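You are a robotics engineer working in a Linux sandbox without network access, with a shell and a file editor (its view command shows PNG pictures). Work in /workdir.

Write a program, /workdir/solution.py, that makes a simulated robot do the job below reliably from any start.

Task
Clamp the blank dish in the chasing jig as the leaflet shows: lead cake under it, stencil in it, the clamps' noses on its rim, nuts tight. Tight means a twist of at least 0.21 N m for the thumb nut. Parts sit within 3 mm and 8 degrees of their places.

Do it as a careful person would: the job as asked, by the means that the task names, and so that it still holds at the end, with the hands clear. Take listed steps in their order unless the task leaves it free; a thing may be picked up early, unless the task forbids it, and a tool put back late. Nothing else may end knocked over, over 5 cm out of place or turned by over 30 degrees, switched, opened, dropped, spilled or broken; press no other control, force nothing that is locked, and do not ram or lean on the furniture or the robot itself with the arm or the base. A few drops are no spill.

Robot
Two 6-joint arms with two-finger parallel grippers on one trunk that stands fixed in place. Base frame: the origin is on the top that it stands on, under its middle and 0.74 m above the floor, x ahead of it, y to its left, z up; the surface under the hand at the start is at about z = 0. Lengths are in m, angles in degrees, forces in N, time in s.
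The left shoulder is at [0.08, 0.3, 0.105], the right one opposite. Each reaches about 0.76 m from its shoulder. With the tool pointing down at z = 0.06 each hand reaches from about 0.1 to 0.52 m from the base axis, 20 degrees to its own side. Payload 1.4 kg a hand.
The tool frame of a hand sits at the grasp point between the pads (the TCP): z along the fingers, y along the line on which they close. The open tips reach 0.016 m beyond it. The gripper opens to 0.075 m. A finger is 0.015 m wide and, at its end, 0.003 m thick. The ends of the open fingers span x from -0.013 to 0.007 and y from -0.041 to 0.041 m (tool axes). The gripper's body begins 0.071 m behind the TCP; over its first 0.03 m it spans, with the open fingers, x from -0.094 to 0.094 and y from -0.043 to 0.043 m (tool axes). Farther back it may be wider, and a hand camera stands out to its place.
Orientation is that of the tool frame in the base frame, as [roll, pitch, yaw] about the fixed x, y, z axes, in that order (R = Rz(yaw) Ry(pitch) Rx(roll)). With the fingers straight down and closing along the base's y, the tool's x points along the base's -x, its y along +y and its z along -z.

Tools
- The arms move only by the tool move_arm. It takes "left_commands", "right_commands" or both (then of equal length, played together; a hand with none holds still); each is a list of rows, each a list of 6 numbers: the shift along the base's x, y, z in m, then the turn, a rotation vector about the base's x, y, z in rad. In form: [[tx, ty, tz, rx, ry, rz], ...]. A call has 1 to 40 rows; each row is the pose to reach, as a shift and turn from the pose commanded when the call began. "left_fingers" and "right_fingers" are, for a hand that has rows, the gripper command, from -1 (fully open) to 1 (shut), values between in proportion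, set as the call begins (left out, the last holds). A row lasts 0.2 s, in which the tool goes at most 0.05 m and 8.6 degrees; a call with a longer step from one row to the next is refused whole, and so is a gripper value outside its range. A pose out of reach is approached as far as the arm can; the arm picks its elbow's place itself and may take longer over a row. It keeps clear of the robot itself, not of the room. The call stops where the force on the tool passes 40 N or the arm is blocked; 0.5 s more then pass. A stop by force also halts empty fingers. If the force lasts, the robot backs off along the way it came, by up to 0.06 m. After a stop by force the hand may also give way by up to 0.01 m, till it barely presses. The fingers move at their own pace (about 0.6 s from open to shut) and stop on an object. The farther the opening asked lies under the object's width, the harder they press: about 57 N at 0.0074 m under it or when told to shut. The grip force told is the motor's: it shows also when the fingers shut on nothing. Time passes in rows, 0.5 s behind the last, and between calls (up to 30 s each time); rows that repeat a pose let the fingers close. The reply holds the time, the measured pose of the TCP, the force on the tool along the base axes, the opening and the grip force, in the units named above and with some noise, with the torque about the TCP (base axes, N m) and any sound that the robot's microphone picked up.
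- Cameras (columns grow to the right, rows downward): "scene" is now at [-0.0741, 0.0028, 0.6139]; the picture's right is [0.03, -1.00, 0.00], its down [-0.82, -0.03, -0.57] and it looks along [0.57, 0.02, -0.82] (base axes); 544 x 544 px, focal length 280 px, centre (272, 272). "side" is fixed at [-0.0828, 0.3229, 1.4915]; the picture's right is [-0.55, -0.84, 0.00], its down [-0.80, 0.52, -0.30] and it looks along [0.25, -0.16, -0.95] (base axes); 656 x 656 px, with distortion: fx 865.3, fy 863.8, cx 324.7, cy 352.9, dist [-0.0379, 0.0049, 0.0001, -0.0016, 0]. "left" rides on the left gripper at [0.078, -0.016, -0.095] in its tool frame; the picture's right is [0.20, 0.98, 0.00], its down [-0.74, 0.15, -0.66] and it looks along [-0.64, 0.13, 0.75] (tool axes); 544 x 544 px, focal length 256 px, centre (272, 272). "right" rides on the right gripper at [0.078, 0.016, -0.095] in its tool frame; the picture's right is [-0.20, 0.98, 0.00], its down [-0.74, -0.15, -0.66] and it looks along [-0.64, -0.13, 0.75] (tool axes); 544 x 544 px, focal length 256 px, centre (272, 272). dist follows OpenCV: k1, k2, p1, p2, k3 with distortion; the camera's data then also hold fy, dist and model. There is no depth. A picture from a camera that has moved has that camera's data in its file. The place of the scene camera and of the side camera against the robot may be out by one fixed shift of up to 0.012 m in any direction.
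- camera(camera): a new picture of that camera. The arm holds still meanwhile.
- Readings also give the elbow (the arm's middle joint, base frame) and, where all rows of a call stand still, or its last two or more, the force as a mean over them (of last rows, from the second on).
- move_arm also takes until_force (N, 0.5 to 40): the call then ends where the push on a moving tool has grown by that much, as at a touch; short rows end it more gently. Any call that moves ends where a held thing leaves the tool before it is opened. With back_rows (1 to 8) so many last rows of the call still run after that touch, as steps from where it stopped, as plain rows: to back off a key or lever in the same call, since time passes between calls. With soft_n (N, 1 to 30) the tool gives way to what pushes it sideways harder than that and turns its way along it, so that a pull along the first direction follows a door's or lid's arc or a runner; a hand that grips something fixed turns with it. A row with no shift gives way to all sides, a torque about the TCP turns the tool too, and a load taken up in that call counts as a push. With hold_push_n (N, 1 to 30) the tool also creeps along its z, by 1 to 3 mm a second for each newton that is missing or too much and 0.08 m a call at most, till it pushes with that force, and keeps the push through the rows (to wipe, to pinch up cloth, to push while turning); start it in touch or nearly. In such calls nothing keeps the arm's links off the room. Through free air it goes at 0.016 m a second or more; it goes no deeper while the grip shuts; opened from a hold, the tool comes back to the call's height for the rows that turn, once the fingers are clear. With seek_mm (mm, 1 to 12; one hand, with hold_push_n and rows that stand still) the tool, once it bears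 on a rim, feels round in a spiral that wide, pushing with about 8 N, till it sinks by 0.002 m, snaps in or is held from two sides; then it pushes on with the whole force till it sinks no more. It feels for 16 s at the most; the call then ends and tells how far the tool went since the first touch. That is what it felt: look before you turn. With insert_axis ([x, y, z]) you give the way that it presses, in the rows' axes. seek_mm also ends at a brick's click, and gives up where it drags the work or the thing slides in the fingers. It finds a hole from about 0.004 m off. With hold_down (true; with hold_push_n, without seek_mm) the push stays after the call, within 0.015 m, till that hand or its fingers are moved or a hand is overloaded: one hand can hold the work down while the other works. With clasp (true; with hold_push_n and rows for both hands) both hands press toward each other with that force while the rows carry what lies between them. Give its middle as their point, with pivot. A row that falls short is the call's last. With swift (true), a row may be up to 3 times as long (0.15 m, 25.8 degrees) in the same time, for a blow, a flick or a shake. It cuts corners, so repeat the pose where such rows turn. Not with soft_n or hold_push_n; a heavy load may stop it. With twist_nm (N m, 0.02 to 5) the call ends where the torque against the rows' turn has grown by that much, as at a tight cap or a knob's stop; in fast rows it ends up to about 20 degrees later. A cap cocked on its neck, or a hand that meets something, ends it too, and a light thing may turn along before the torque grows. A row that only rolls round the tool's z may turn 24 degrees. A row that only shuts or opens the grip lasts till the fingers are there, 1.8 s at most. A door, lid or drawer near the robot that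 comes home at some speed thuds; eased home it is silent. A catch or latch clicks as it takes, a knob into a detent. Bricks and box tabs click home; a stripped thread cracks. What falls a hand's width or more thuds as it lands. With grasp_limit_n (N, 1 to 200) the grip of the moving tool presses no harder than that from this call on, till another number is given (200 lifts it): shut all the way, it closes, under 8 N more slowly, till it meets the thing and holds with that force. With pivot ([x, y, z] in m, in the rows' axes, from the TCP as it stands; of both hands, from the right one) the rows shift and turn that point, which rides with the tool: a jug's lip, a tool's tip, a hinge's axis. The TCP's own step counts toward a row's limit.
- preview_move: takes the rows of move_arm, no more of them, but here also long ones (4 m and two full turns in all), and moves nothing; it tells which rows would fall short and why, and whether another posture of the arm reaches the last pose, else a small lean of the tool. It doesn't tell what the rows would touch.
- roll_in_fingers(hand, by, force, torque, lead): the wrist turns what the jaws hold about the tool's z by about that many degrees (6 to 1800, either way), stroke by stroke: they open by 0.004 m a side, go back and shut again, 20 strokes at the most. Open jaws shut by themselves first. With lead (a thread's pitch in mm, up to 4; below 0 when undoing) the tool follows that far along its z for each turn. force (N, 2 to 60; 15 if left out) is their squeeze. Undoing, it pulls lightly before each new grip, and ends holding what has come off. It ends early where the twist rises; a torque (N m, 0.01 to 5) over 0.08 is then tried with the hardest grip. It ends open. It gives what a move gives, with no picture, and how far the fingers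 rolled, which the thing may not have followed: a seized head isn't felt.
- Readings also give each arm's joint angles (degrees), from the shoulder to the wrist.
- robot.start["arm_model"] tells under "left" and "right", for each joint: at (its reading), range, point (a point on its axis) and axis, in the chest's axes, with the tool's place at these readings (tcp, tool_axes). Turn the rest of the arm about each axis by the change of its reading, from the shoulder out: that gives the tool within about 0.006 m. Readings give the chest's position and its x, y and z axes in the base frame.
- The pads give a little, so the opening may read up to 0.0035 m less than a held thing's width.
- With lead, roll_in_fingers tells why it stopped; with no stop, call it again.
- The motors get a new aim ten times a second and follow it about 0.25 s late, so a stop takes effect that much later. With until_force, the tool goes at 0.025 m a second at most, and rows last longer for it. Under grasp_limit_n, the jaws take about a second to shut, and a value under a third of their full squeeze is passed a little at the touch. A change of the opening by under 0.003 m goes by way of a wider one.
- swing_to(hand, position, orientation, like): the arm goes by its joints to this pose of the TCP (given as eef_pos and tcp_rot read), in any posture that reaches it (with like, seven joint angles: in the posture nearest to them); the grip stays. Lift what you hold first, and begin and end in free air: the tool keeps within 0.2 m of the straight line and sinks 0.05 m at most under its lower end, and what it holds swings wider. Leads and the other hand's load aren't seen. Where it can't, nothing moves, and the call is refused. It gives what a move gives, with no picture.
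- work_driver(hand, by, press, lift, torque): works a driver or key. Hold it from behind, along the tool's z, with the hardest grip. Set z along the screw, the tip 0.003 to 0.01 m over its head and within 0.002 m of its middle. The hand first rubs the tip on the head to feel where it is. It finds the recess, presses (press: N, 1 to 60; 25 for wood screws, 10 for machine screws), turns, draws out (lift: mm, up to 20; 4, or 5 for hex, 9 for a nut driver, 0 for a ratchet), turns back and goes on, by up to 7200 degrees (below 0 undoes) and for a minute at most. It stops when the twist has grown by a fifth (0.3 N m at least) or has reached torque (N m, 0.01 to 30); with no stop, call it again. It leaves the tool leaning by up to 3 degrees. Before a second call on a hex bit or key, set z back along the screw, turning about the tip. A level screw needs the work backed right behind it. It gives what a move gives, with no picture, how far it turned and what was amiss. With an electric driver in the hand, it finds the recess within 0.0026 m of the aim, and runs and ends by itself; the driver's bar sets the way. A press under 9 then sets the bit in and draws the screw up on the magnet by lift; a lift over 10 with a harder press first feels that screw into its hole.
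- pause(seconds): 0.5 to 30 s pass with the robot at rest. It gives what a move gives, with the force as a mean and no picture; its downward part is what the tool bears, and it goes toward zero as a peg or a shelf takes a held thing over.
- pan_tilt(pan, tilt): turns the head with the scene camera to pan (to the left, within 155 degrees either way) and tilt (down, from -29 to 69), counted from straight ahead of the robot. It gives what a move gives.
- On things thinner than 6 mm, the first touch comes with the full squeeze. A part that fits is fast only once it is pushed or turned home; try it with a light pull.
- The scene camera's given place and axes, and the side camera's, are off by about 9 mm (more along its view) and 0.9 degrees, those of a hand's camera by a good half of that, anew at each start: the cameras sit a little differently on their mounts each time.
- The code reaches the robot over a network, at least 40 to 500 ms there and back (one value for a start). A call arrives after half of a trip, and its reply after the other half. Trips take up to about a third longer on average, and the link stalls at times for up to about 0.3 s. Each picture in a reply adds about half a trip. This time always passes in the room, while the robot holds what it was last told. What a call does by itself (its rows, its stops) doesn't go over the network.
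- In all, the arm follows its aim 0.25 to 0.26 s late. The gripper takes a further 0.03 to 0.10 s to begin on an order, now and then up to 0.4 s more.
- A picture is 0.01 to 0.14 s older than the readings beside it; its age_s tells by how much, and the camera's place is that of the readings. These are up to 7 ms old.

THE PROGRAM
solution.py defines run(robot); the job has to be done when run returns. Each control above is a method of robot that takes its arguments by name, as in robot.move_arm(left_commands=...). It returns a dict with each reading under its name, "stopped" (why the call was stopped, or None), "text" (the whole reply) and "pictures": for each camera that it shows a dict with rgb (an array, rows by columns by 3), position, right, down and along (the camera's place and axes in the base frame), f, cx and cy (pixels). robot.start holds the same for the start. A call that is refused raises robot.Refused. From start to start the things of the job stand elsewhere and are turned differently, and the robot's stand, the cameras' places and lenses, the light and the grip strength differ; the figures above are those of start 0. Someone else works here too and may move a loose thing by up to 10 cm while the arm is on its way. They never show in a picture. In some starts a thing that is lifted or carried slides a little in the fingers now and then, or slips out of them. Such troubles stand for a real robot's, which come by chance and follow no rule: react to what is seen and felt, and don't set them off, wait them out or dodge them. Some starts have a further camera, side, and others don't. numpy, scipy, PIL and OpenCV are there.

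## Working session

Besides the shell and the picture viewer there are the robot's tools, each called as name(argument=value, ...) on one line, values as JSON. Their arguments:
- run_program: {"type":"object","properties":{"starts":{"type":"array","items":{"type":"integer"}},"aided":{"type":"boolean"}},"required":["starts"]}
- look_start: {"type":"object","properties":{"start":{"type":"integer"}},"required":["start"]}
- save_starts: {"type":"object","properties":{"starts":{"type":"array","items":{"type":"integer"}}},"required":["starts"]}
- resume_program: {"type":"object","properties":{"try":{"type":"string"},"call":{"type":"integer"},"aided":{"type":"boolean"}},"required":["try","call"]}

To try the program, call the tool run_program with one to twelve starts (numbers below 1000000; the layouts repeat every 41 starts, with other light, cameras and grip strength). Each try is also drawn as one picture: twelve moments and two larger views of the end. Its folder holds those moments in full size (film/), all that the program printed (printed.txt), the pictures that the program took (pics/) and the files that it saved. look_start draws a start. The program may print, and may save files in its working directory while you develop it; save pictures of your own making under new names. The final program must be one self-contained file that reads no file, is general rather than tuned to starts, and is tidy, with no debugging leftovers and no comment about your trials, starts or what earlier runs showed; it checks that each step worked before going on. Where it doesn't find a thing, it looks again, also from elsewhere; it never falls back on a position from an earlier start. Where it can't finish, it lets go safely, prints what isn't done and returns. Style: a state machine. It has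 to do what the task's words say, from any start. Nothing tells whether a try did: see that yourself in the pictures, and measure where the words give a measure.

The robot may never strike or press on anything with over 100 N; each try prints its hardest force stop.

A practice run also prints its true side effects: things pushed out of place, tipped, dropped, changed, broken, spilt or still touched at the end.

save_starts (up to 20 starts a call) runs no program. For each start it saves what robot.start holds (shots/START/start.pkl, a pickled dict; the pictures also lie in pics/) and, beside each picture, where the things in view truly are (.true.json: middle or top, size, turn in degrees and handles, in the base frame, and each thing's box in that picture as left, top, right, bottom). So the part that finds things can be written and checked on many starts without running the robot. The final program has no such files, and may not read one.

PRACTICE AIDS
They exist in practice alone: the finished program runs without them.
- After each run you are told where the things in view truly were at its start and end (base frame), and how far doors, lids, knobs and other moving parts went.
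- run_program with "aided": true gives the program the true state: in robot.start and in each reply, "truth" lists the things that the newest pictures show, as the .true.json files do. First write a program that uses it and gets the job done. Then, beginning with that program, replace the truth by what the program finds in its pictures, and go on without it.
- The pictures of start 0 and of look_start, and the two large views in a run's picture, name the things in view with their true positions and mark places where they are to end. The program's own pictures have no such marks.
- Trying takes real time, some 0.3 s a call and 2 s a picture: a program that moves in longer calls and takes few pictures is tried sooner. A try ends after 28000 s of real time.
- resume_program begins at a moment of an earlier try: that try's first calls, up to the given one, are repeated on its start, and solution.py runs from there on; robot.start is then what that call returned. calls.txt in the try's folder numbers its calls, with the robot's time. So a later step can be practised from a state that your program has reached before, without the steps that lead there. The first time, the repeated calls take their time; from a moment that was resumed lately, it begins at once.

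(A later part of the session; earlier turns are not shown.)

```bash
cd /workdir && wc -l src/*.py && cat mk.sh mkfinal.sh && cat src/j_job.py
```

```text
   113 src/a_geometry.py
   194 src/b_shapes.py
   179 src/c_vision.py
   328 src/d_arm.py
    41 src/e_calib.py
   139 src/f_space.py
   118 src/g_find.py
   246 src/h_plan.py
   116 src/i_world.py
   573 src/j_job.py
  2047 total
#!/bin/bash
cd /workdir; cat src/[a-z]_*.py exp/head.py "$@" > solution.py; python3 -m py_compile solution.py
#!/bin/bash
cd /workdir; (cat exp/doc.py; cat src/[a-z]_*.py | grep -v '#DEV$') > solution.py
python3 - <<'P'
import re, ast
s = open('/workdir/solution.py').read().rstrip('\n') + '\n'
open('/workdir/solution.py', 'w').write(s)
ast.parse(s)
for w in ('note', 'show', 'VERBOSE', 'SHORT', 'TORQUES', 'VIEWS', r'self\.last', 'DEV', 'pickle', 'truth', r'open\(', r'\.index\b', r'\.log\b'):
    for m in re.finditer(r'^.*\b' + w + r'.*$', s, re.M):
        if w not in ('show',) or 'show(' in m[0]: print(w, '|', m[0][:150])
names = re.findall(r'^(?:def|class) (\w+)|^    def (\w+)', s, re.M)
for n in {a or b for a, b in names} | set(re.findall(r'\b[A-Z][A-Z_]{2,}\b', s)):
    if len(re.findall(r'\b' + n + r'\b', s)) < 2 and not n.startswith('__'): print('unused', n)
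print(len(s.splitlines()), 'lines; longest', max(map(len, s.splitlines())))
P
# ---------------------------------------------------------------- the job

WEIGHTS = {'cake': 3.8, 'dish': 2.9, 'stencil': 0.7, 'clamp': 0.7, 'nut': 0.7}
# How far above its seat a part has to be in line with it, and how far from its seat it may end.
ENTRIES = {'cake': 4 * MM, 'dish': -1 * MM, 'stencil': -1 * MM, 'clamp': 30 * MM, 'nut': 10 * MM}
LEEWAYS = {'cake': 2.3 * MM, 'dish': 2.1 * MM, 'stencil': 2.1 * MM, 'clamp': 3.0 * MM, 'nut': 3.0 * MM}
# Where to feel for a stud that was missed: along the line of sight, and across it.
FEELS = np.array([(0, 0), (0, 0), (0, 0), (-1.3, 0), (1.3, 0), (0, 1.3), (0, -1.3)]) * MM
NUT_TIGHT_HEIGHT, NUT_GRIP_HEIGHT = 68.5 * MM, 75 * MM
TIGHT_TWIST, DRAG_FORCE = 0.45, 7.0
MOST_TROUBLES, MOST_SECONDS = 45, 5400


class Job:
    """The state machine. Each state is a method that returns the next one."""

    def __init__(self, robot):
        self.link = Link(robot)
        self.arms = [Arm(self.link, name) for name in SIDES]
        self.world = World(self.arms)
        self.gaze, self.scene_error = np.array(robot.start['head pan, tilt']) * DEG, np.eye(4)
        self.arm = self.part = self.hold = self.target = self.step = self.looks = self.first_sight = None
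        self.plan, self.hold_quality = NO_PLAN, None
        self.calibrated, self.troubles = False, 0

    def run(self):
        state = self.find_fixtures
        while state:
            try:
                note(self, state.__name__)  #DEV
                state = state()
            except (Trouble, np.linalg.LinAlgError) as trouble:
                print(f'{state.__name__}: {trouble}')
                self.troubles += 1
                state = self.finish if self.troubles > MOST_TROUBLES + 5 else self.recover
        self.report()

    @property
    def exhausted(self):
        return self.troubles > MOST_TROUBLES or self.link.readings['t'] > MOST_SECONDS

    # ------------------------------------------------------------ states

    def find_fixtures(self):
        """Finds the jig and the leaflet with the head's camera, moving the arms aside if they hide them."""
        world = self.world
        for postures, pan in (((), 0), (((0, TUCKED), (120, TUCKED), (120, AT_EASE)), 0), ((), 25), ((), -25),
                              (((120, TUCKED), (50, TUCKED)), 0)):
            for (swing, posture), arm in itertools.product(postures, self.arms):
                world.parking[arm] = np.r_[swing * SIDES[arm.name] * DEG, posture]
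                self.park(arm)
            view = self.link.scene(self.gaze[0] + pan * DEG, self.gaze[1])
            world.jig = world.leaflet = None
            view = view.without([outline_of(block) for block in world.fixtures() + world.limbs()])
            jig = find_jig(view)
            leaflet = find_leaflet(view, level(jig.pose)) if jig.quality > 0.55 else NO_FIT
            note(self, 'fixtures', show(jig.pose), jig.quality, show(leaflet.pose), leaflet.quality, jig.count, leaflet.count)  #DEV
            if leaflet.quality > 0.85 and leaflet.count > 55:
                world.jig, world.leaflet = (flat(*fit.pose[:2, 3], yaw_of(fit.pose)) for fit in (jig, leaflet))
                self.first_sight = view.pose, level(jig.pose)
                return self.calibrate
        raise Trouble('the jig or the leaflet is not to be seen')

    def calibrate(self):
        """Looks at the jig from several postures of each arm to learn where the hands truly are."""
        world = self.world
        calibration = Calibration(self.arms, world.jig)
        self.stand_aside(AT_EASE, 120)
        for arm in sorted(self.arms, key=lambda a: np.linalg.norm(base_of(a.name) - world.jig[:3, 3])):
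            options = viewpoints(self.space(arm), world.jig[:3, 3] + 20 * MM * UP, 0.22, 0.40)
            used, good = [], 0
            while good < 4 and len(used) < 8 and len(options):
                if used:
                    scores = np.linalg.norm((options[:, None] - used) * [2, 1.5, 1, 1.3, 1.5, 0.6], axis=2).min(1)
                else:
                    scores = -posture_cost(options)
                distances = np.linalg.norm(arm.pose_at(options)[:, :3, 3] - world.jig[:3, 3], axis=1)
                used.append(options[np.argmax(scores - 3 * distances)])
                self.travel(arm, used[-1])
                view = arm.look()
                fit = view.hunt(JIG, calibration.jig, 30 if good else 56,
                                np.repeat((8 * MM, 2 * DEG) if good else (15 * MM, 4 * DEG), 3), 0.7)
                note(self, 'view', view.index, np.round(used[-1] / DEG), show(fit.pose), round(fit.quality, 2), fit.count)  #DEV
                if fit.quality > 0.52 and fit.count > 120:
                    calibration.add(arm, view, fit)
                    good += 1
            note(self, arm.name, arm.errors[:6] / DEG, arm.errors[6:] / MM, show(inv(MOUNTS[arm.name]) @ arm.mount), arm.mount_quality)  #DEV
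            if good < 2:
                raise Trouble(f'the {arm.name} camera does not find the jig')
        note(self, 'jig', show(calibration.jig), [show(inv(calibration.jig) @ a.pose_at(q) @ a.mount @ s) for a, q, s, w in calibration.sightings])  #DEV
        world.jig, world.leaflet = calibration.jig, calibration.jig @ inv(world.jig) @ world.leaflet
        eye, seen = self.first_sight
        self.scene_error, self.calibrated = inv(eye) @ world.jig @ inv(seen) @ eye, True
        return self.survey

    def survey(self):
        """Finds the parts with the head's camera, with the arms in two postures so that they hide nothing."""
        world = self.world
        world.parts = [part for part in world.parts if part.seat is not None or resting(part.pose)[2, 3] > 0]
        for posture, swing in ((TUCKED, 75), (AT_EASE, 120)):
            self.stand_aside(posture, swing)
            for pan in (-40, 40):
                world.take_in(self.scene(pan * DEG, 60 * DEG))
        note(self, inventory(self))  #DEV
        return self.choose

    def choose(self):
        """Takes the leaflet's next open step and the part that suits it best."""
        world = self.world
        self.step = next((index for index in range(len(SEATS)) if not world.seated(index)), None)
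        if self.exhausted:
            return self.finish
        if self.step is None:
            self.part = min(world.parts, key=lambda part: part.tightenings if part.kind == 'nut' and part.seat else 9)
            return self.tighten if self.part.tightenings < 2 else self.finish
        parts = world.loose(SEATS[self.step].kind)
        misplaced = [part for part in parts if apart(part.pose, world.jig @ self.goal()) < 30 * MM]
        self.plan = NO_PLAN
        for part in misplaced or sorted(parts, key=lambda part: len(part.failures) - 3 * min(part.quality, 0.8)):
            self.part, self.plan = part, self.plan_for(part)
            if self.plan.arm:
                return self.approach
        return self.search

    def search(self):
        """Takes one more look around for the part that is wanted."""
        self.looks = self.looks or self.ways_to_look()
        look = next(self.looks, None)
        if look is None:
            print(f'No {SEATS[self.step].kind} was found that can be picked up.')
            return self.finish
        look()
        note(self, inventory(self))  #DEV
        return self.choose

    def approach(self):
        """Hovers over the part and plans anew from what the hand's camera shows there."""
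        world, part = self.world, self.part
        for attempt in range(5):
            plan, before = self.plan, resting(part.pose)
            arm = self.arm = plan.arm
            note(self, 'plan', part.kind, arm.name, show(plan.tool), round(plan.cost, 1), plan.grip.width, plan.spot is not None and show(plan.spot))  #DEV
            self.travel(arm, arm.need(backed(plan.tool, HOVER)), FULL_OPENING)
            if not world.relocate(arm.look(), arm, part, 35 * MM):
                note(self, 'not located')  #DEV
                return self.choose
            note(self, 'locate', show(part.pose), off_truth(self, part.kind, part.pose), part.tipped, [round(f.quality, 2) for f in world.last])  #DEV
            if attempt > 1 and close_to(before, resting(part.pose), 3 * MM, 4 * DEG):
                self.plan = plan._replace(tool=resting(part.pose) @ inv(before) @ plan.tool)
            else:
                self.plan = self.plan_for(part)
            if self.plan.arm is None:
                return self.choose
            if self.plan.arm is arm and close_to(plan.tool, self.plan.tool, 15 * MM, 20 * DEG):
                return self.grasp if self.plan.grip.width else self.topple if part.tipped else self.drag
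        raise Trouble(f'no grip of the {part.kind} holds up to a close look')

    def drag(self):
        """Presses the shut fingertips on a part that is out of their grip's reach, and draws it nearer."""
        arm, part, tool = self.arm, self.part, self.plan.tool
        shift = (self.plan.spot - resting(part.pose))[:3, 3]
        force = DRAG_FORCE * (1 - 0.18 * ramp(apart(tool, frame(base_of(arm.name))), 0.55, 0.66))
        arm.glide(backed(tool, 10 * MM), opening=0.0)
        arm.settle(raised(tool, 6 * MM), PAD, 2 * MM, 3 * MM, 4)
        arm.glide(tool, 4 * MM, free=False)
        try:
            for pull, way in ((0, 0 * shift), (0.5, shift)):
                arm.load = (force * (UP - pull * unit(shift)), TIP * UP)
                arm.glide(shifted(raised(tool, -4 * MM), way), 6 * MM, free=False)
                note(self, 'pressed', np.round((arm.pose - shifted(tool, way))[:3, 3] / MM, 1), show(inv(tool) @ arm.pose), self.link.readings[arm.name + '_contact_force'])  #DEV
        finally:
            arm.load = None
        arm.glide(raised(arm.pose, 15 * MM), 6 * MM, free=False)
        return self.withdraw

    def topple(self):
        """Pushes over a part that has fallen on its side."""
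        arm, tool = self.arm, self.plan.tool
        arm.glide(backed(tool, 30 * MM), opening=0.0)
        arm.settle(backed(tool, 22 * MM), PAD, 1.5 * MM, rounds=6)
        arm.glide(tool, 6 * MM, free=False)
        way = unit((self.plan.spot - resting(self.part.pose))[:3, 3])
        note(self, 'topple', np.round((arm.pose - tool)[:3, 3] / MM, 1), way)  #DEV
        arm.glide(shifted(tool, topple_stroke(way)), 3 * MM, free=False)
        return self.withdraw

    def withdraw(self):
        """Lifts the hand after a drag or a push, and looks how far the part has gone."""
        arm, part = self.arm, self.part
        shift = (self.plan.spot - resting(part.pose))[:3, 3]
        arm.glide(backed(shifted(self.plan.tool, shift), HOVER))
        arm.set_fingers(FULL_OPENING)
        part.pose = shifted(part.pose, shift / 2)
        part.failures.append(self.plan)
        self.world.relocate(arm.look(), arm, part, np.linalg.norm(shift) / 2 + 20 * MM)
        return self.choose

    def grasp(self):
        arm, part, grip = self.arm, self.part, self.plan.grip
        turn = inv(resting(part.pose)) @ self.plan.tool
        near = HEIGHTS[part.kind] + 7 * MM - apply(grip.tool, (0, 0, TIP))[2]
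        arm.glide(backed(part.pose @ turn, near), opening=grip.opening)
        if not self.world.locate(arm.look(), part, 8 * MM) or part.tipped:
            raise Trouble(f'the {part.kind} is not where it was')
        note(self, 'locate', show(part.pose), off_truth(self, part.kind, part.pose))  #DEV
        part.origin, tool = part.pose, part.pose @ turn
        arm.settle(backed(tool, near), PAD, 1.2 * MM)
        arm.glide(tool, 6 * MM, free=False)
        arm.settle(tool, PAD, 2 * MM, 1.8 * MM, 6, free=False)
        offset = untwist(inv(arm.pose) @ tool)
        arm.set_fingers(0)
        note(self, 'shut', np.round(offset * UNITS, 1), arm.width)  #DEV
        if abs(arm.width - grip.width) > 3.5 * MM:
            raise Trouble(f'the fingers did not close on the {part.kind}')
        self.hold, self.hold_quality = twist(offset * [1, 0, 1, 0, 1, 0]) @ inv(grip.tool), None
        arm.load = (-WEIGHTS[part.kind] * UP, apply(self.hold, (0, 0, 8 * MM)))
        arm.glide(backed(tool, HOVER), 10 * MM, free=False)
        self.measure_hold(arm.look())
        return self.carry

    def carry(self):
        """Takes the part over its seat, or over a free spot if it has to be gripped anew."""
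        world, arm, part, grip = self.world, self.arm, self.part, self.plan.grip
        poses = alike(part.kind, world.jig @ self.goal() if self.plan.spot is None else self.plan.spot)
        costs = holding_costs(arm, [grip], poses, world.blocks(part, arm))[0] \
            + holding_costs(arm, [grip._replace(tool=inv(self.hold))], poses)[0]
        askew = not close_to(frame(PAD), self.hold @ grip.tool @ frame(PAD), 9 * MM, 15 * DEG)
        self.target = poses[costs.argmin()]
        if not np.isfinite(costs.min()) or (askew and self.plan.spot is None):
            note(self, 'cannot go on', costs.min(), askew)  #DEV
            self.target = nearest_spot(world, arm, part, grip)
            self.plan = self.plan._replace(spot=self.target)
            part.failures.append(self.plan)
        self.travel(arm, arm.need(backed(self.target @ inv(self.hold), HOVER)))
        return self.insert if self.plan.spot is None else self.put_down

    def put_down(self):
        arm, part = self.arm, self.part
        self.measure_hold(arm.look())
        part.relays += 1
        tool = self.target @ inv(self.hold)
        arm.glide(backed(tool, 8 * MM), 10 * MM)
        arm.glide(raised(tool, -3 * MM), 4 * MM, free=False)
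        self.release(tool)
        self.world.relocate(arm.look(), arm, part, 15 * MM)
        return self.choose

    def insert(self):
        """Lines the part up with its seat as one picture shows both, and lowers it."""
        arm, part, kind, jig = self.arm, self.part, self.part.kind, self.world.jig
< truncated lines 280-316 >
...          note(self, 'down', show(inv(jig @ seat) @ arm.pose @ self.hold))  #DEV
            for turn in (3, 6):
                if height() > 2 * MM:
                    arm.follow([arm.need(jig @ seat @ flat(0, 0, side * turn * DEG, -5 * MM) @ inv(self.hold))
                                for side in (1, -1, 0)], False, turn=2 * DEG)
        note(self, 'home', show(inv(jig @ seat) @ arm.pose @ self.hold))  #DEV
        self.release(tool)
        part.pose = self.target
        return self.inspect

    def inspect(self):
        """Checks that the part sits in its place, if need be from a second side."""
        world, arm, part, seat = self.world, self.arm, self.part, self.goal()
        leeway = LEEWAYS[part.kind] + min(len(part.failures), 3) * 0.2 * MM
        place = apply(world.jig, seat[:3, 3])
        for attempt in range(2):
            if attempt or steepness(arm.pose @ arm.mount, place) < 0.6:
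                self.face(arm, place, 0.15, 0.22)
            view = arm.look()
            offset, quality = self.measure_seat(view, part, seat, (2.5 * MM, 0.7 * MM, 0.8 * DEG, 4 * DEG))
            askew = part.kind == 'clamp' and abs(yaw_of(offset)) > 6 * DEG
            centred = all(apart(seat @ offset, middle) < leeway for middle in self.places())
            if quality > 0.5 and centred and abs(offset[2, 3]) < 3 * MM and not askew:
                part.pose, part.seat, self.looks = world.jig @ seat @ flat(*offset[:2, 3]), self.step, None
                return self.choose
        offset, quality = self.measure_seat(view, part, seat, (8 * MM, 4 * MM, 4 * DEG, 12 * DEG))
        part.pose = level(world.jig @ seat @ offset)
        if quality < SURE:
            world.forget(part)
            self.looks = self.ways_to_look(part.pose[:3, 3])
        raise Trouble(f'the {part.kind} does not sit in its place')

    def tighten(self):
        """Screws a nut down stroke by stroke until it resists."""
        world, nut = self.world, self.part
        stud = STUDS[nut.seat % 3]
        arm, grip, turns = plan_stroke(world, nut, apply(world.jig @ stud, NUT_GRIP_HEIGHT * UP))
        self.arm, self.plan = arm, Plan(0, arm, grip, None, None)
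        note(self, arm.name, len(turns), show(grip.tool))  #DEV

        def tools(jig, headings, height=0.0):
            return frame(apply(jig @ stud, (NUT_GRIP_HEIGHT + height) * UP), rz(headings)) @ grip.tool

        self.travel(arm, arm.need(tools(world.jig, turns[0], 28 * MM)), FULL_OPENING)
        jig = self.measure_jig(arm.look(), world.jig)
        arm.set_fingers(grip.opening)
        arm.settle(tools(jig, turns[0], 22 * MM), PAD, 1.5 * MM)
        arm.glide(tools(jig, turns[0]), 6 * MM)
        for _ in range(int(10 * 2 * np.pi / (turns[0] - turns[-1]))):
            arm.settle(tools(jig, turns[0]), PAD, 1.5 * MM, rounds=4)
            arm.set_fingers(0)
            if abs(arm.width - grip.width) > 3.5 * MM:
                raise Trouble('the fingers did not close on the nut')
            tight = self.turn_nut(arm, nut, [arm.need(tool) for tool in tools(jig, turns, -1.5 * MM)])
            arm.follow([arm.joints], False, rest=1)
            arm.set_fingers(grip.opening)
            if tight or SHORT:  #DEV
                break  #DEV
            if tight:
                break
            arm.follow([arm.need(tool) for tool in tools(jig, turns[::-1])], False)
        else:
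            raise Trouble('the nut turns without getting tight')
        arm.glide(raised(arm.pose, 25 * MM), free=False)
        arm.set_fingers(FULL_OPENING)
        seat = raised(stud, NUT_TIGHT_HEIGHT)
        nut.pose = world.jig @ seat
        offset, quality = self.measure_seat(arm.look(), nut, seat, (1 * MM, 4 * MM, 1 * DEG, 0))
        if SHORT: nut.tightenings = 2; return self.choose  #DEV
        if quality > 0.5 and offset[2, 3] > 3.5 * MM:
            raise Trouble('the nut resists before it is down')
        nut.tightenings += 1
        return self.choose

    def recover(self):
        """Gets the hand clear after a trouble and finds where to go on."""
        arm, part = self.arm, self.part
        slipped = self.hold is not None and arm.width < self.plan.grip.width - 3.5 * MM
        if slipped:
            print(f'The {part.kind} has slipped out.')
            self.looks = self.ways_to_look(arm.pose[:3, 3] * [1, 1, 0])
            part.pose, self.hold, arm.load = part.origin, None, None
        if part is not None:
            part.failures.append(self.plan)
            self.world.upset |= {part.kind} & TIPPED.keys()
        if arm is not None:
            if self.hold is None and self.plan.arm is arm:
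                arm.follow([arm.joints], False, opening=max(self.plan.grip.opening, arm.width), rest=4)
            self.rise(arm)
        if self.hold is not None:
            if len(part.failures) % 3 == 0 or self.exhausted:
                self.plan = self.plan._replace(spot=nearest_spot(self.world, arm, part, self.plan.grip))
            return self.carry
        if self.exhausted:
            return self.finish
        return self.retrieve if slipped else self.choose if self.calibrated else self.find_fixtures

    def retrieve(self):
        """Looks for a part that has slipped out, first where it was picked up."""
        self.face(self.arm, self.part.pose[:3, 3], 0.15, 0.22)
        self.world.relocate(self.arm.look(), self.arm, self.part, 45 * MM)
        note(self, 'retrieved', self.part in self.world.parts, self.part.tipped, show(self.part.pose), [round(f.quality, 2) for f in self.world.last])  #DEV
        return self.choose

    def finish(self):
        """Sets down what a hand may still hold, and parks the arms."""
        arm = self.arm
        if self.hold is not None:
            with contextlib.suppress(Trouble):
                arm.glide(raised(arm.pose, -(arm.pose @ self.hold)[2, 3]), 5 * MM, free=False, until_force=15)
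            with contextlib.suppress(Trouble):
                self.release(arm.pose)
        for arm in self.arms:
            with contextlib.suppress(Trouble):
                self.park(arm)

    def report(self):
        parts = [self.world.seated(index) for index in range(len(SEATS))]
        missing = [f'a {seat.kind} is not in its place' for seat, part in zip(SEATS, parts) if part is None]
        missing += ['a nut is not tight' for part in parts if part and part.kind == 'nut' and not part.tightenings]
        print('Not done: ' + '; '.join(missing) + '.' if missing else 'The dish is clamped in the jig.')

    # ------------------------------------------------------------ moving

    def space(self, arm, opening=FULL_OPENING):
        if self.hold is None or arm is not self.arm:
            return Space(arm, self.world.blocks(mover=arm), opening)
        points = SHAPES[self.part.kind].rows[:, :3]
        points = apply(self.hold, points[::len(points) // 70 + 1])
        return Space(arm, self.world.blocks(self.part, arm), arm.width, np.c_[points, np.zeros(len(points))])

    def travel(self, arm, q, opening=None):
        for other in self.arms:
            if other is not arm:
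                self.park(other)
        arm.recover_aim()
        arm.follow(self.space(arm).route(q), opening=opening, stride=35 * MM if self.hold is None else 22 * MM)

    def stand_aside(self, posture, swing):
        """Parks both arms as near to that posture and swing as the room allows."""
        for arm in self.arms:
            self.park(arm)
        for arm in self.arms:
            options = np.array([np.r_[(swing + extra) * SIDES[arm.name] * DEG, joints]
                                for joints in (posture, TUCKED) for extra in (0, 15, -15, -30, -50, -70)])
            self.world.parking[arm] = options[np.argmax(np.minimum(self.space(arm).room(options), 30 * MM))]
            self.park(arm)

    def park(self, arm):
        if np.abs(arm.joints - self.world.parking[arm]).max() > 4 * DEG:
            arm.recover_aim()
            arm.follow(self.space(arm).route(self.world.parking[arm]))

    def face(self, arm, place, near, far):
        """Turns the hand's camera on a place."""
        options = viewpoints(self.space(arm), place, near, far)
        costs = posture_cost(options) + np.abs(options - arm.joints).sum(1) \
            - 8 * steepness(arm.pose_at(options) @ arm.mount, place)
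        if len(options):
            self.travel(arm, options[costs.argmin()], FULL_OPENING)

    def rise(self, arm):
        """Lifts the hand straight off what it is near to."""
        for height in (45 * MM, 25 * MM, 10 * MM):
            if arm.pose[2, 3] < 0.13 and usable(arm.joints_for(backed(arm.pose, height)), DEG):
                with contextlib.suppress(Trouble):
                    arm.glide(backed(arm.pose, height), 8 * MM, free=False)
                break

    def release(self, tool):
        arm = self.arm
        self.part.pose = level(arm.pose @ self.hold)
        if self.plan.spot is not None:
            self.part.pose[2, 3] = 0.0
        arm.load = None
        arm.follow([arm.joints], False, rest=1)
        self.hold = None
        arm.set_fingers(self.plan.grip.opening)
        arm.glide(backed(tool, 25 * MM), 8 * MM, free=False)
        arm.glide(backed(tool, HOVER), opening=FULL_OPENING)

    def turn_nut(self, arm, nut, path):
        """Turns along the path, in steps that shorten as the nut nears its seat; tells whether it got tight."""
        twist_now, path = 0.0, path[1:]
        while path and twist_now < TIGHT_TWIST:
            near = nut.turned > 1700 * DEG
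            count = 1 if twist_now > 0.15 else 2 if nut.tightenings else 3 if near else len(path)
            steps, path = path[:count], path[count:]
            arm.follow(steps, False)
            nut.turned += len(steps) * STROKE_STEP
            reading = self.link.readings[arm.name + '_torque'][2]
            if not near:
                nut.idle.append(reading)
            twist_now = reading - np.clip(np.median(nut.idle), 0.05, 0.3)
            TORQUES.append((round(nut.turned / DEG), reading, round(arm.width / MM, 1)))  #DEV
        note(self, 'stroke', *TORQUES); TORQUES.clear()  #DEV
        return twist_now >= TIGHT_TWIST

    # ------------------------------------------------------------ looking and planning

    def places(self):
        """Where in the jig the open step's part belongs; dish and stencil also in the middle of what they lie on."""
        kind, seat = SEATS[self.step]
        if kind in ('dish', 'stencil'):
            return [seat, shifted(seat, (inv(self.world.jig) @ self.world.seated(self.step - 1).pose)[:3, 3] * [1, 1, 0])]
        return [seat]

    def goal(self):
        return np.mean(self.places(), axis=0)

    def plan_for(self, part):
        if part.tipped:
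            return plan_topple(self.world, part) if len(part.failures) < 12 else NO_PLAN
        plan = plan_move(self.world, part, self.world.jig @ self.goal())
        if plan.cost > 35 and len(part.failures) < 8:
            plan = min(plan, plan_drag(self.world, part), key=lambda option: option.cost)
        return plan

    def ways_to_look(self, lost_at=None):
        def with_hand(place):
            arm = self.arm = min(self.arms, key=lambda a: np.linalg.norm(base_of(a.name) - place))
            self.face(arm, place, 0.22, 0.34)
            self.world.take_in(arm.look(), arm)

        side = -1 if SEATS[self.step].kind in ('clamp', 'nut') else 1
        for _ in range(2):
            if lost_at is not None:
                yield partial(with_hand, lost_at)
            yield self.survey
            for y, x in itertools.product((0.2, 0.42, 0.0, -0.2, -0.42), (-0.22, -0.02, 0.18)):
                yield partial(with_hand, apply(self.world.jig, (x, side * y, 0)))

    def scene(self, pan, tilt):
        """A picture of the head's camera, with its pose put right by where it shows the jig."""
        world, view = self.world, self.link.scene(pan, tilt)
        told, view.pose = view.pose, view.pose @ self.scene_error
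        fit = world.screened(view.without([outline_of(block) for block in MAST + world.limbs()]), None).search(
            JIG, [world.jig], 12, np.repeat((8 * MM, 0.4 * DEG), 3))
        note(self, 'scene', view.index, show(inv(world.jig) @ fit.pose), round(fit.quality, 2), fit.count, round(fit.share, 2))  #DEV
        if fit.quality > 0.5 and fit.share > 0.6:
            view.pose = world.jig @ inv(fit.pose) @ view.pose
            self.scene_error = inv(told) @ view.pose
        return view

    def measure_hold(self, view, jig=None):
        """Finds how the part lies between the fingers; once known, it changes only on good evidence."""
        kind, pad = self.part.kind, frame(PAD)
        if abs(self.arm.width - self.plan.grip.width) > 3.5 * MM:
            raise Trouble(f'the {kind} is not held as it was')
        view = self.world.screened(view, self.part, jig)
        loose = 2.5 * DEG if kind == 'dish' else 0.7 * DEG
        shape, prior = SHAPES[kind].moved(inv(pad) @ self.hold), view.tool @ pad
        spread = np.array([3 * MM, 0.8 * MM, 3 * MM, loose, 4 * DEG, loose])
        fit = NO_FIT if self.hold_quality is None else view.fit(shape, prior, spread / 4, (2, 2, 2))
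        for span, scale, least in ((12, 1.0, 0.85 * (self.hold_quality or 1)), (30, 2.5, SURE)):
            if fit.quality < least:
                found = view.hunt(shape, prior, span, scale * spread, 0.65)
                fit = found if found.quality > fit.quality + 0.1 * scale else fit
        change = inv(prior) @ fit.pose
        note(self, 'hold', view.index, show(change), round(fit.quality, 2), fit.count, off_truth(self, kind, fit.pose @ inv(pad) @ self.hold))  #DEV
        if fit.quality > SURE:
            self.hold, self.hold_quality = pad @ change @ inv(pad) @ self.hold, fit.quality
        self.part.pose = view.tool @ self.hold

    def measure_jig(self, view, jig):
        fit = self.world.screened(view, None).hunt(JIG, jig, 8, np.repeat((3 * MM, 0.6 * DEG), 3), 0.55)
        note(self, 'jig', view.index, show(inv(self.world.jig) @ fit.pose), round(fit.quality, 2), fit.count)  #DEV
        return fit.pose if fit.quality > 0.35 else jig

    def measure_seat(self, view, part, seat, spread):
        """How a part stands to its seat, and how sure that is; spread is sideways, in height, in tilt and in turn."""
        jig = self.measure_jig(view, self.world.jig)
        fit = self.world.screened(view, part, jig).hunt(
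            SHAPES[part.kind], jig @ seat, view.span(jig @ seat, 2 * max(spread[:2])),
            np.array(spread_of(part.kind, *spread)), 0.6)
        note(self, 'seated', show(inv(jig @ seat) @ fit.pose), round(fit.quality, 2), fit.count, truth_of(self, part.kind, part.pose))  #DEV
        return inv(jig @ seat) @ fit.pose, fit.quality


def run(robot):
    job = Job(robot)
    try:  #DEV
        job.run()  #DEV
    finally:  #DEV
        dump(job)  #DEV
    return  #DEV
    job.run()
```

```bash
cd /workdir && cat src/h_plan.py src/i_world.py
```

```text
# ---------------------------------------------------------------- planning

Seat = namedtuple('Seat', 'kind pose')
Grip = namedtuple('Grip', 'tool width opening cost')
Plan = namedtuple('Plan', 'cost arm grip tool spot')
NO_PLAN = Plan(np.inf, None, None, None, None)
Stroke = namedtuple('Stroke', 'arm grip turns')

STUDS = [flat(0, 0, turn * DEG) @ flat(STUD_CIRCLE, 0, np.pi) for turn in (0, 120, 240)]
SEATS = [Seat(kind, frame(height * MM * UP)) for kind, height in (('cake', 16), ('dish', 25.5), ('stencil', 34))] \
    + [Seat(kind, raised(stud, height * MM)) for kind, height in (('clamp', 56), ('nut', 76)) for stud in STUDS]
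TURNS = frame(axes=rz(np.arange(0, 360, 15) * DEG))
PAD = np.array([-2.0, 0.0, 8.0]) * MM
HOVER = 55 * MM
RELAY_COST, DRAG_COST = 6.0, 22.0
STROKE_STEP = 7.5 * DEG

# Where a part is gripped, in mm and degrees: y, the fingertips' height, the heading and the roll
# of the jaws, the part's width there, the opening and an extra cost.
GRIP_SITES = {'cake': [(0, 5.5, 0, 0, 55, 73, 0)],
              'dish': [(66.5 * side, 13, 0, -9 * side, 4.5, 28, 0) for side in (1, -1)],
              'stencil': [(0, 20, 0, 0, 20.5, 42, 0)],
              'clamp': [(0, 3, heading, 0, 19.5, 35, 0) for heading in (0, 180)]
              + [(0, 3, heading, 0, 50.5, 68, 3) for heading in (-90, 90)],
              'nut': [(0, 3.5, 0, 0, 26.3, 43, 0)]}


def grip_at(site, lean, spin=0):
    y, height, heading, roll, width, opening, cost = site
    axes = rx(roll * DEG) @ downward(heading * DEG, lean * DEG) @ rz(spin * DEG)
    lowest = min(((finger_sections(0, side)[0] - PAD) @ axes[2]).min() for side in (1, -1))
    tool = frame((0, y * MM, height * MM - lowest), axes) @ frame(-PAD)
    return Grip(tool, width * MM, opening * MM, cost + (lean / 20) ** 2)


LEANS = (-40, -30, -20, -10, 0, 10, 20, 28, 35, 42, 48, 54)
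GRIPS = {kind: [grip_at(site, lean) for site in sites for lean in LEANS] for kind, sites in GRIP_SITES.items()}
# Where shut fingertips press on a part to drag it, in mm: ahead of its middle, and how high.
DRAG_SITES = {'cake': (10, 14), 'dish': (30, 8), 'stencil': (46, 2), 'clamp': (0, 12), 'nut': (0, 15)}
# How they lean for that, and how the hand is spun about them: on its side it reaches farther.
PRESS_ANGLES = [(lean, 0) for lean in (-30, -15, 0, 15, 30)] + list(itertools.product((30, 42, 54), (-80, 80)))
# Of a part on its side, in mm: how high the fingertips begin to push it, and how high it stands.
TOPPLE_HEIGHTS = {'clamp': (7, 20), 'nut': (13, 28)}


def resting(pose):
    """A part's pose as it was seen, with the height put right if it lies on the bench."""
    return raised(pose, -pose[2, 3]) if pose[2, 3] < 11 * MM else pose


def alike(kind, pose):
    """The poses in which a part lies as it does at the given one."""
    return pose[..., None, :, :] @ (TURNS[:1] if kind == 'clamp' else TURNS)


def backed(tool, height):
    """The tool lifted off its work, and drawn back a little where it reaches far over the table."""
    along = tool[..., :3, 2] * [1, 1, 0]
    slanted = (np.linalg.norm(along, axis=-1) > 0.4) & (tool[..., 2, 3] < 45 * MM)
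    return shifted(tool, height * (UP - 0.6 * along * slanted[..., None]))


def posture_cost(q):
    margins = np.maximum(np.minimum(q - LOWEST, HIGHEST - q), 1e-3)
    cost = ((4 * DEG / margins) ** 2).sum(-1) + (q[..., 4] / DEG / 50) ** 2 + (q[..., 5] / DEG / 130) ** 2
    return np.where(usable(q), cost + (12 * DEG / margins[..., 2]) ** 2, np.inf)


def holding_costs(arm, grips, poses, blocks=None):
    """What it costs to hold a part at each pose with each grip; without blocks, by reach alone."""
    costs = []
    for grip in grips:
        tools = poses @ grip.tool
        low, high = arm.joints_for(tools), arm.joints_for(backed(tools, HOVER))
        cost = (posture_cost(low) + posture_cost(high)) / 2 + grip.cost
        able = np.isfinite(cost)
        if blocks is not None and able.any():
            space = Space(arm, blocks, grip.opening)
            gap, height, body = np.minimum(space.clearance(low[able]), space.clearance(high[able]) - 3 * MM)
            cramp = (7 * MM / np.maximum(gap, 1e-6)) ** 2 + (np.maximum(30 * MM - body, 0) / (7 * MM)) ** 2
            cost[able] += np.where((gap > 1.5 * MM) & (height > 0.5 * MM) & (body > 0), cramp, np.inf)
        costs.append(cost)
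    return np.array(costs)


def travel_costs(arm, tools):
    return 0.3 * np.linalg.norm(arm.joints_for(backed(tools, HOVER)) - arm.joints, axis=-1)


def relay_spots(world, part):
    """Free places on the bench around the jig."""
    local = np.array(list(itertools.product(np.arange(-0.28, 0.26, 0.035), np.arange(-0.47, 0.48, 0.035), [0.0])))
    places = apply(world.jig, local)
    return frame(places[gaps(world.blocks(but=part), places + 8 * MM * UP) > RADII[part.kind] + 25 * MM])


def plan_move(world, part, goal):
    """The cheapest way to take a part to its goal, straight or by putting it down and gripping anew."""
    kind, poses, picks, puts = part.kind, alike(part.kind, resting(part.pose)), {}, {}
    blocks = {arm: world.blocks(but=part, mover=arm) for arm in world.arms}
    for arm in world.arms:
        costs = holding_costs(arm, GRIPS[kind], poses, blocks[arm])
        finals = holding_costs(arm, GRIPS[kind], alike(kind, goal), blocks[arm]).min(1)
        for index, (grip, cost, final) in enumerate(zip(GRIPS[kind], costs, finals)):
            tools = poses @ grip.tool
            cost = cost + travel_costs(arm, tools)
            cost += sum(2.0 for tried in part.failures if tried.arm is arm and tried.grip is grip)
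            if np.isfinite(cost.min()):
                picks[arm, index] = Plan(cost.min(), arm, grip, tools[cost.argmin()], None)
            if np.isfinite(final) and (kind != 'clamp' or grip.width < 30 * MM):
                puts[arm, index] = final + (np.linalg.norm(grip.tool[:2, 2]) / 0.42) ** 4
    plans = [picks[key]._replace(cost=picks[key].cost + puts[key]) for key in picks if key in puts]
    best = min(plans, key=lambda plan: plan.cost, default=NO_PLAN)
    relay_cost = RELAY_COST * (1 + part.relays)
    if not picks or not puts or best.cost < relay_cost + min(p.cost for p in picks.values()) + min(puts.values()):
        return best

    def relay_costs(spots, checked):
        """For each spot and turn, the cost of coming by it, and for each pick that of getting there."""
        turned = spots[:, None] @ TURNS
        stay = {(arm, index): holding_costs(arm, [GRIPS[kind][index]], turned, blocks[arm] if checked else None)[0]
                for arm, index in {**picks, **puts}}
        first = np.array([picks[key].cost + stay[key] for key in picks])
        second = np.min([puts[key] + stay[key] for key in puts], 0)
        detour = sum(np.linalg.norm(spots[:, :2, 3] - end[:2, 3], axis=1) for end in (part.pose, goal))
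        second = second if kind == 'clamp' else second.min(1, keepdims=True)
        return first.min(0) + second + relay_cost + 2 * detour[:, None], first

    spots = relay_spots(world, part)
    hopes = relay_costs(spots, False)[0].min(1)
    for tried, index in enumerate(np.argsort(hopes)):
        if hopes[index] + 0.2 * tried >= best.cost:
            break
        (totals,), first = relay_costs(spots[index:index + 1], True)
        turn = totals.argmin()
        if totals[turn] < best.cost:
            pick = list(picks.values())[first[:, 0, turn].argmin()]
            best = pick._replace(cost=totals[turn], spot=spots[index] @ TURNS[turn])
    return best


def presses_at(height):
    """Ways to set the shut fingertips at a height, and where they point for each way and turn."""
    presses = [grip_at((0, height, 0, 0, 0, 0, 0), *angles) for angles in PRESS_ANGLES]
    return presses, np.array([(TURNS @ press.tool)[:, :3, 2] for press in presses])


def plan_drag(world, part):
    """The cheapest way to drag a part that cannot be gripped to where it can, with the fingers trailing."""
    best, pose, (ahead, height) = NO_PLAN, resting(part.pose), DRAG_SITES[part.kind]
    presses, pointing = presses_at(height)
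    blocks = {arm: world.blocks(but=part, mover=arm) for arm in world.arms}
    for way, length in itertools.product(TURNS[::2, :3, 0], (50 * MM, 90 * MM)):
        start, spot = frame(pose[:3, 3] + ahead * MM * way), shifted(pose, length * way)
        track = np.linspace(pose[:3, 3], spot[:3, 3], 6) + 8 * MM * UP
        room = gaps(world.blocks(but=part), track) - RADII[part.kind]
        if room.min() < min(room[0], 10 * MM) - 1 * MM or not on_bench(world.jig, spot[:3, 3] + 60 * MM * way):
            continue
        later = DRAG_COST + 4 * len(part.failures) + min(
            holding_costs(arm, GRIPS[part.kind], alike(part.kind, spot), blocks[arm]).min() for arm in world.arms)
        for arm in world.arms if later < best.cost else ():
            costs = sum(holding_costs(arm, presses, end @ TURNS, blocks[arm]) for end in (start, shifted(start, length * way)))
            costs = np.where(pointing @ way < 0.1, later + costs, np.inf)
            index, turn = np.unravel_index(costs.argmin(), costs.shape)
            if costs.min() < best.cost:
                best = Plan(costs.min(), arm, presses[index], start @ TURNS[turn] @ presses[index].tool, spot)
    return best


def plan_topple(world, part):
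    """The cheapest way to push over a part that lies on its side, with the shut fingertips leading."""
    best, pose, (height, top) = NO_PLAN, resting(part.pose), TOPPLE_HEIGHTS[part.kind]
    pushes, pointing = presses_at(height)
    sides = np.array([-1, 1]) / MM
    body = slab(pose, sides * RADII[part.kind], sides * HEIGHTS[part.kind] / 2, (0, top))
    for arm, side in itertools.product(world.arms, (1, -1)):
        blocks, way = world.blocks(but=part, mover=arm), side * pose[:3, 1]
        start, spot = shifted(pose, -19 * MM * way) @ TURNS, shifted(pose, 16 * MM * way)
        costs = holding_costs(arm, pushes, start, blocks + [body]) \
            + holding_costs(arm, pushes, shifted(start, topple_stroke(way)), blocks)
        tools = np.array([start @ push.tool for push in pushes])
        costs += np.where(side * pointing[..., 1] > -0.1, 5 * travel_costs(arm, tools), np.inf)
        costs += 20 * ramp(-gaps(blocks, spot[:3, 3] + 8 * MM * UP), -25 * MM, -10 * MM)
        costs += sum(3.0 for tried in part.failures if tried.arm is arm and tried.spot is not None
                     and apart(tried.spot, spot) < 10 * MM)
        index, turn = np.unravel_index(costs.argmin(), costs.shape)
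        if costs.min() < best.cost:
            best = Plan(costs.min(), arm, pushes[index], tools[index, turn], spot)
    return best


def topple_stroke(way):
    """The fingertips rise as they push, so that their friction helps the part over."""
    return 30 * MM * way + 18 * MM * UP


def nearest_spot(world, arm, part, grip):
    """A free spot close by on which the arm can put down what it holds."""
    spots, blocks = relay_spots(world, part), world.blocks(part, arm)
    hopes = holding_costs(arm, [grip], spots[:, None] @ TURNS)[0].min(1) + [20 * apart(arm.pose, spot) for spot in spots]
    spots = spots[np.argsort(hopes)[:30]]
    costs = holding_costs(arm, [grip], spots[:, None] @ TURNS, blocks)[0] + [[20 * apart(arm.pose, spot)] for spot in spots]
    if not np.isfinite(costs.min()):
        raise Trouble(f'there is no place to put the {part.kind} down')
    index, turn = np.unravel_index(costs.argmin(), costs.shape)
    return spots[index] @ TURNS[turn]


def plan_stroke(world, nut, place):
    """The arm, the grip and the headings, in clockwise order, that turn a nut best."""
    turns, options = np.arange(2 * np.pi, -2 * np.pi, -STROKE_STEP), []
    poses = frame(place, rz(turns))
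    for arm in world.arms:
        blocks = world.blocks(but=nut, mover=arm)
        for lean in range(-30, 36, 5):
            grip = grip_at((0, 0, 0, 0, 26.3, 44, 0), lean)
            q = arm.joints_for(poses @ grip.tool)
            able = usable(q, 5 * DEG) & usable(arm.joints_for(raised(poses @ grip.tool, 28 * MM)), 1 * DEG) \
                & (q[:, 2] > 30 * DEG)
            able[able] = (Space(arm, blocks, grip.opening).clearance(q[able]).T > [4.5 * MM, 0, 15 * MM]).all(1)
            for (run,) in ndimage.find_objects(ndimage.label(able)[0]):
                spare = max(run.stop - run.start - 28, 0) // 2
                run = slice(run.start + spare, run.stop - spare)
                options.append((3 * (run.stop - run.start) - abs(lean), Stroke(arm, grip, turns[run])))
    options = [option for option in options if len(option[1].turns) > 4]
    if not options:
        raise Trouble('no arm can turn the nut')
    return max(options, key=lambda option: option[0])[1]


def steepness(camera, place):
    """The sine of the angle at which a camera looks down on a place."""
    return unit(camera[..., :3, 3] - place)[..., 2]


def viewpoints(space, target, near, far, count=2500):
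    """Free joints from which the hand's camera has the target in the open part of its picture."""
    arm, (x, y, _) = space.arm, target - base_of(space.arm.name)
    heading, lean, roll = RANDOM.uniform([-100, -30, -20], [100, 45, 20], (count, 3)).T * DEG
    axes = downward(np.arctan2(y, x) + heading, lean) @ rx(roll)
    sight = unit(RANDOM.uniform([-0.2, -0.5, 1], [0.2, -0.25, 1], (count, 3))) * RANDOM.uniform(near, far, (count, 1))
    q = arm.joints_for(frame(target - np.einsum('nij,nj->ni', axes, apply(arm.mount, sight)), axes))
    q = q[usable(q, 6 * DEG) & (q[:, 2] > 35 * DEG)][:300]
    return q[space.room(q) > 30 * MM]


# ---------------------------------------------------------------- what is known

SURE = 0.42
# Only a large part shows how far away it is, and so how high it lies.
HEIGHT_SPREADS = {'cake': 3 * MM, 'dish': 5 * MM, 'stencil': 5 * MM, 'clamp': 1 * MM, 'nut': 1 * MM}


class Part:
    def __init__(self, kind, fit, distance):
        self.kind, self.pose, self.quality, self.distance = kind, level(fit.pose), fit.quality, distance
        self.origin, self.tipped = self.pose, False
        self.seat, self.failures, self.misses, self.relays = None, [], 0, 0
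        self.turned, self.idle, self.tightenings = 0.0, [], 0

    @property
    def worth(self):
        return self.quality * RADII[self.kind] ** 0.5 / (0.5 + self.distance)


class World:
    """The places of the jig, the leaflet and the parts, as last seen."""

    def __init__(self, arms):
        self.arms, self.parts, self.upset = arms, [], set()
        self.jig = self.leaflet = None
        self.parking = {arm: arm.joints for arm in arms}

    def fixtures(self):
        blocks = MAST + BASES
        if self.jig is not None:
            blocks += jig_blocks(self.jig) + [slab(self.jig, (425, 900), (-2000, 2000), (0, 2000))]
        return blocks + (leaflet_blocks(self.leaflet) if self.leaflet is not None else [])

    def blocks(self, but=None, mover=None):
        """The obstacles for an arm, with the other one parked."""
        blocks = self.fixtures() + [HEAD]
        for part in self.parts:
            blocks += part_blocks(part.kind, resting(part.pose)) if part is not but else []
        for arm in self.arms:
            if mover not in (None, arm):
                blocks += [block._replace(radius=block.radius + SELF_MARGIN, half=block.half + SELF_MARGIN * UP)
                           for block in arm_blocks(arm.name, self.parking[arm])]
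        return blocks

    def limbs(self, but=None):
        return [block for arm in self.arms if arm is not but for block in arm_blocks(arm.name, inverse(arm.name, arm.pose))]

    def loose(self, kind):
        return [part for part in self.parts if part.kind == kind and part.seat is None]

    def seated(self, index):
        return next((part for part in self.parts if part.seat == index), None)

    def forget(self, part):
        self.parts = [other for other in self.parts if other is not part]

    def screened(self, view, but, jig=None):
        """The view with the parts that may stand in front of the wanted one, and with the jig where it shows."""
        view, shift = copy.copy(view), np.eye(4) if jig is None else jig @ inv(self.jig)
        for part in self.parts:
            if part is not but and (part.distance < 0.3 or part.kind == 'dish'):
                view.screens = view.screens + SCREENS[part.kind].moved(shift @ part.pose).solids
        if jig is not None:
            view.screens = view.screens + JIG.moved(jig).solids
        return view

    def locate(self, view, part, reach):
        """Looks for a loose part near its expected place, and tells whether it is there."""
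        view, shape, rise = self.screened(view, part), SHAPES[part.kind], HEIGHT_SPREADS[part.kind]
        spread = spread_of(part.kind, reach, rise, 0.7 * DEG, 15 * DEG)

        def around(pose, turns, distance):
            heights = (0, -1.5 * rise, 1.5 * rise) if RADII[part.kind] > 50 * MM else (0,)
            poses = [resting(level(pose)) @ flat(0, 0, turn * DEG, height) for turn in turns for height in heights]
            return view.search(shape, poses, view.span(pose, distance), spread, keep=8)

        fit = around(part.pose, range(0, 360, 10) if part.kind == 'clamp' else [0], reach)
        if part.kind == 'clamp' and fit.count:
            fit = best_of([fit] + [around(fit.pose, range(end - 8, end + 9, 4), 14 * MM) for end in (0, 180)])
        if part.kind == 'nut' and fit.quality < 0.55 and steepness(view.pose, part.pose[:3, 3]) > 0.95:
            fit = best_of([fit, view.search(NUT_TOP, [resting(part.pose)], view.span(part.pose, reach), spread)])
        tipped = find_tipped(view, part.kind, part.pose[:2, 3], reach) if part.kind in self.upset else NO_FIT
        self.last = fit, tipped  #DEV
        fit = best_of([fit, tipped])
        if fit.quality > SURE and fit.share > 0.4:
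            part.tipped = fit is tipped
            part.pose, part.quality, part.distance = level(fit.pose), 1.0, view.distance(fit.pose)
            return True
        return False

    def relocate(self, view, looker, part, reach):
        """Takes in a close look at a part, which is forgotten if it is not there."""
        there = self.locate(view, part, reach)
        if not there:
            self.forget(part)
        self.take_in(view, looker, part)
        return there

    def take_in(self, view, looker=None, keep=None):
        """Brings the loose parts up to date with a picture, unless they were seen from nearer by."""
        view = view.without([outline_of(block) for block in self.fixtures() + self.limbs(looker)])
        for part in list(self.parts):
            if part.seat is None and part is not keep and view.distance(part.pose) < min(part.distance, 0.25):
                shape = SHAPES[part.kind]
                seen = len(self.screened(view, part).edges(shape, part.pose)[0])
                if seen > 0.85 * len(shape.seen_from((inv(part.pose) @ view.pose)[:3, 3])) \
                        and not self.locate(view, part, 25 * MM):
                    self.forget(part)
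        for kind, fit in find_parts(view, self.jig, self.upset):
            new = Part(kind, fit, view.distance(fit.pose))
            same = [part for part in self.parts if apart(part.pose, fit.pose) < max(RADII[kind], RADII[part.kind])
                    + 0.03 * max(new.distance, part.distance) * (part.kind == kind)]
            if all(part is not keep and part.seat is None and new.worth > part.worth for part in same):
                self.parts = [part for part in self.parts if part not in same] + [new]
```

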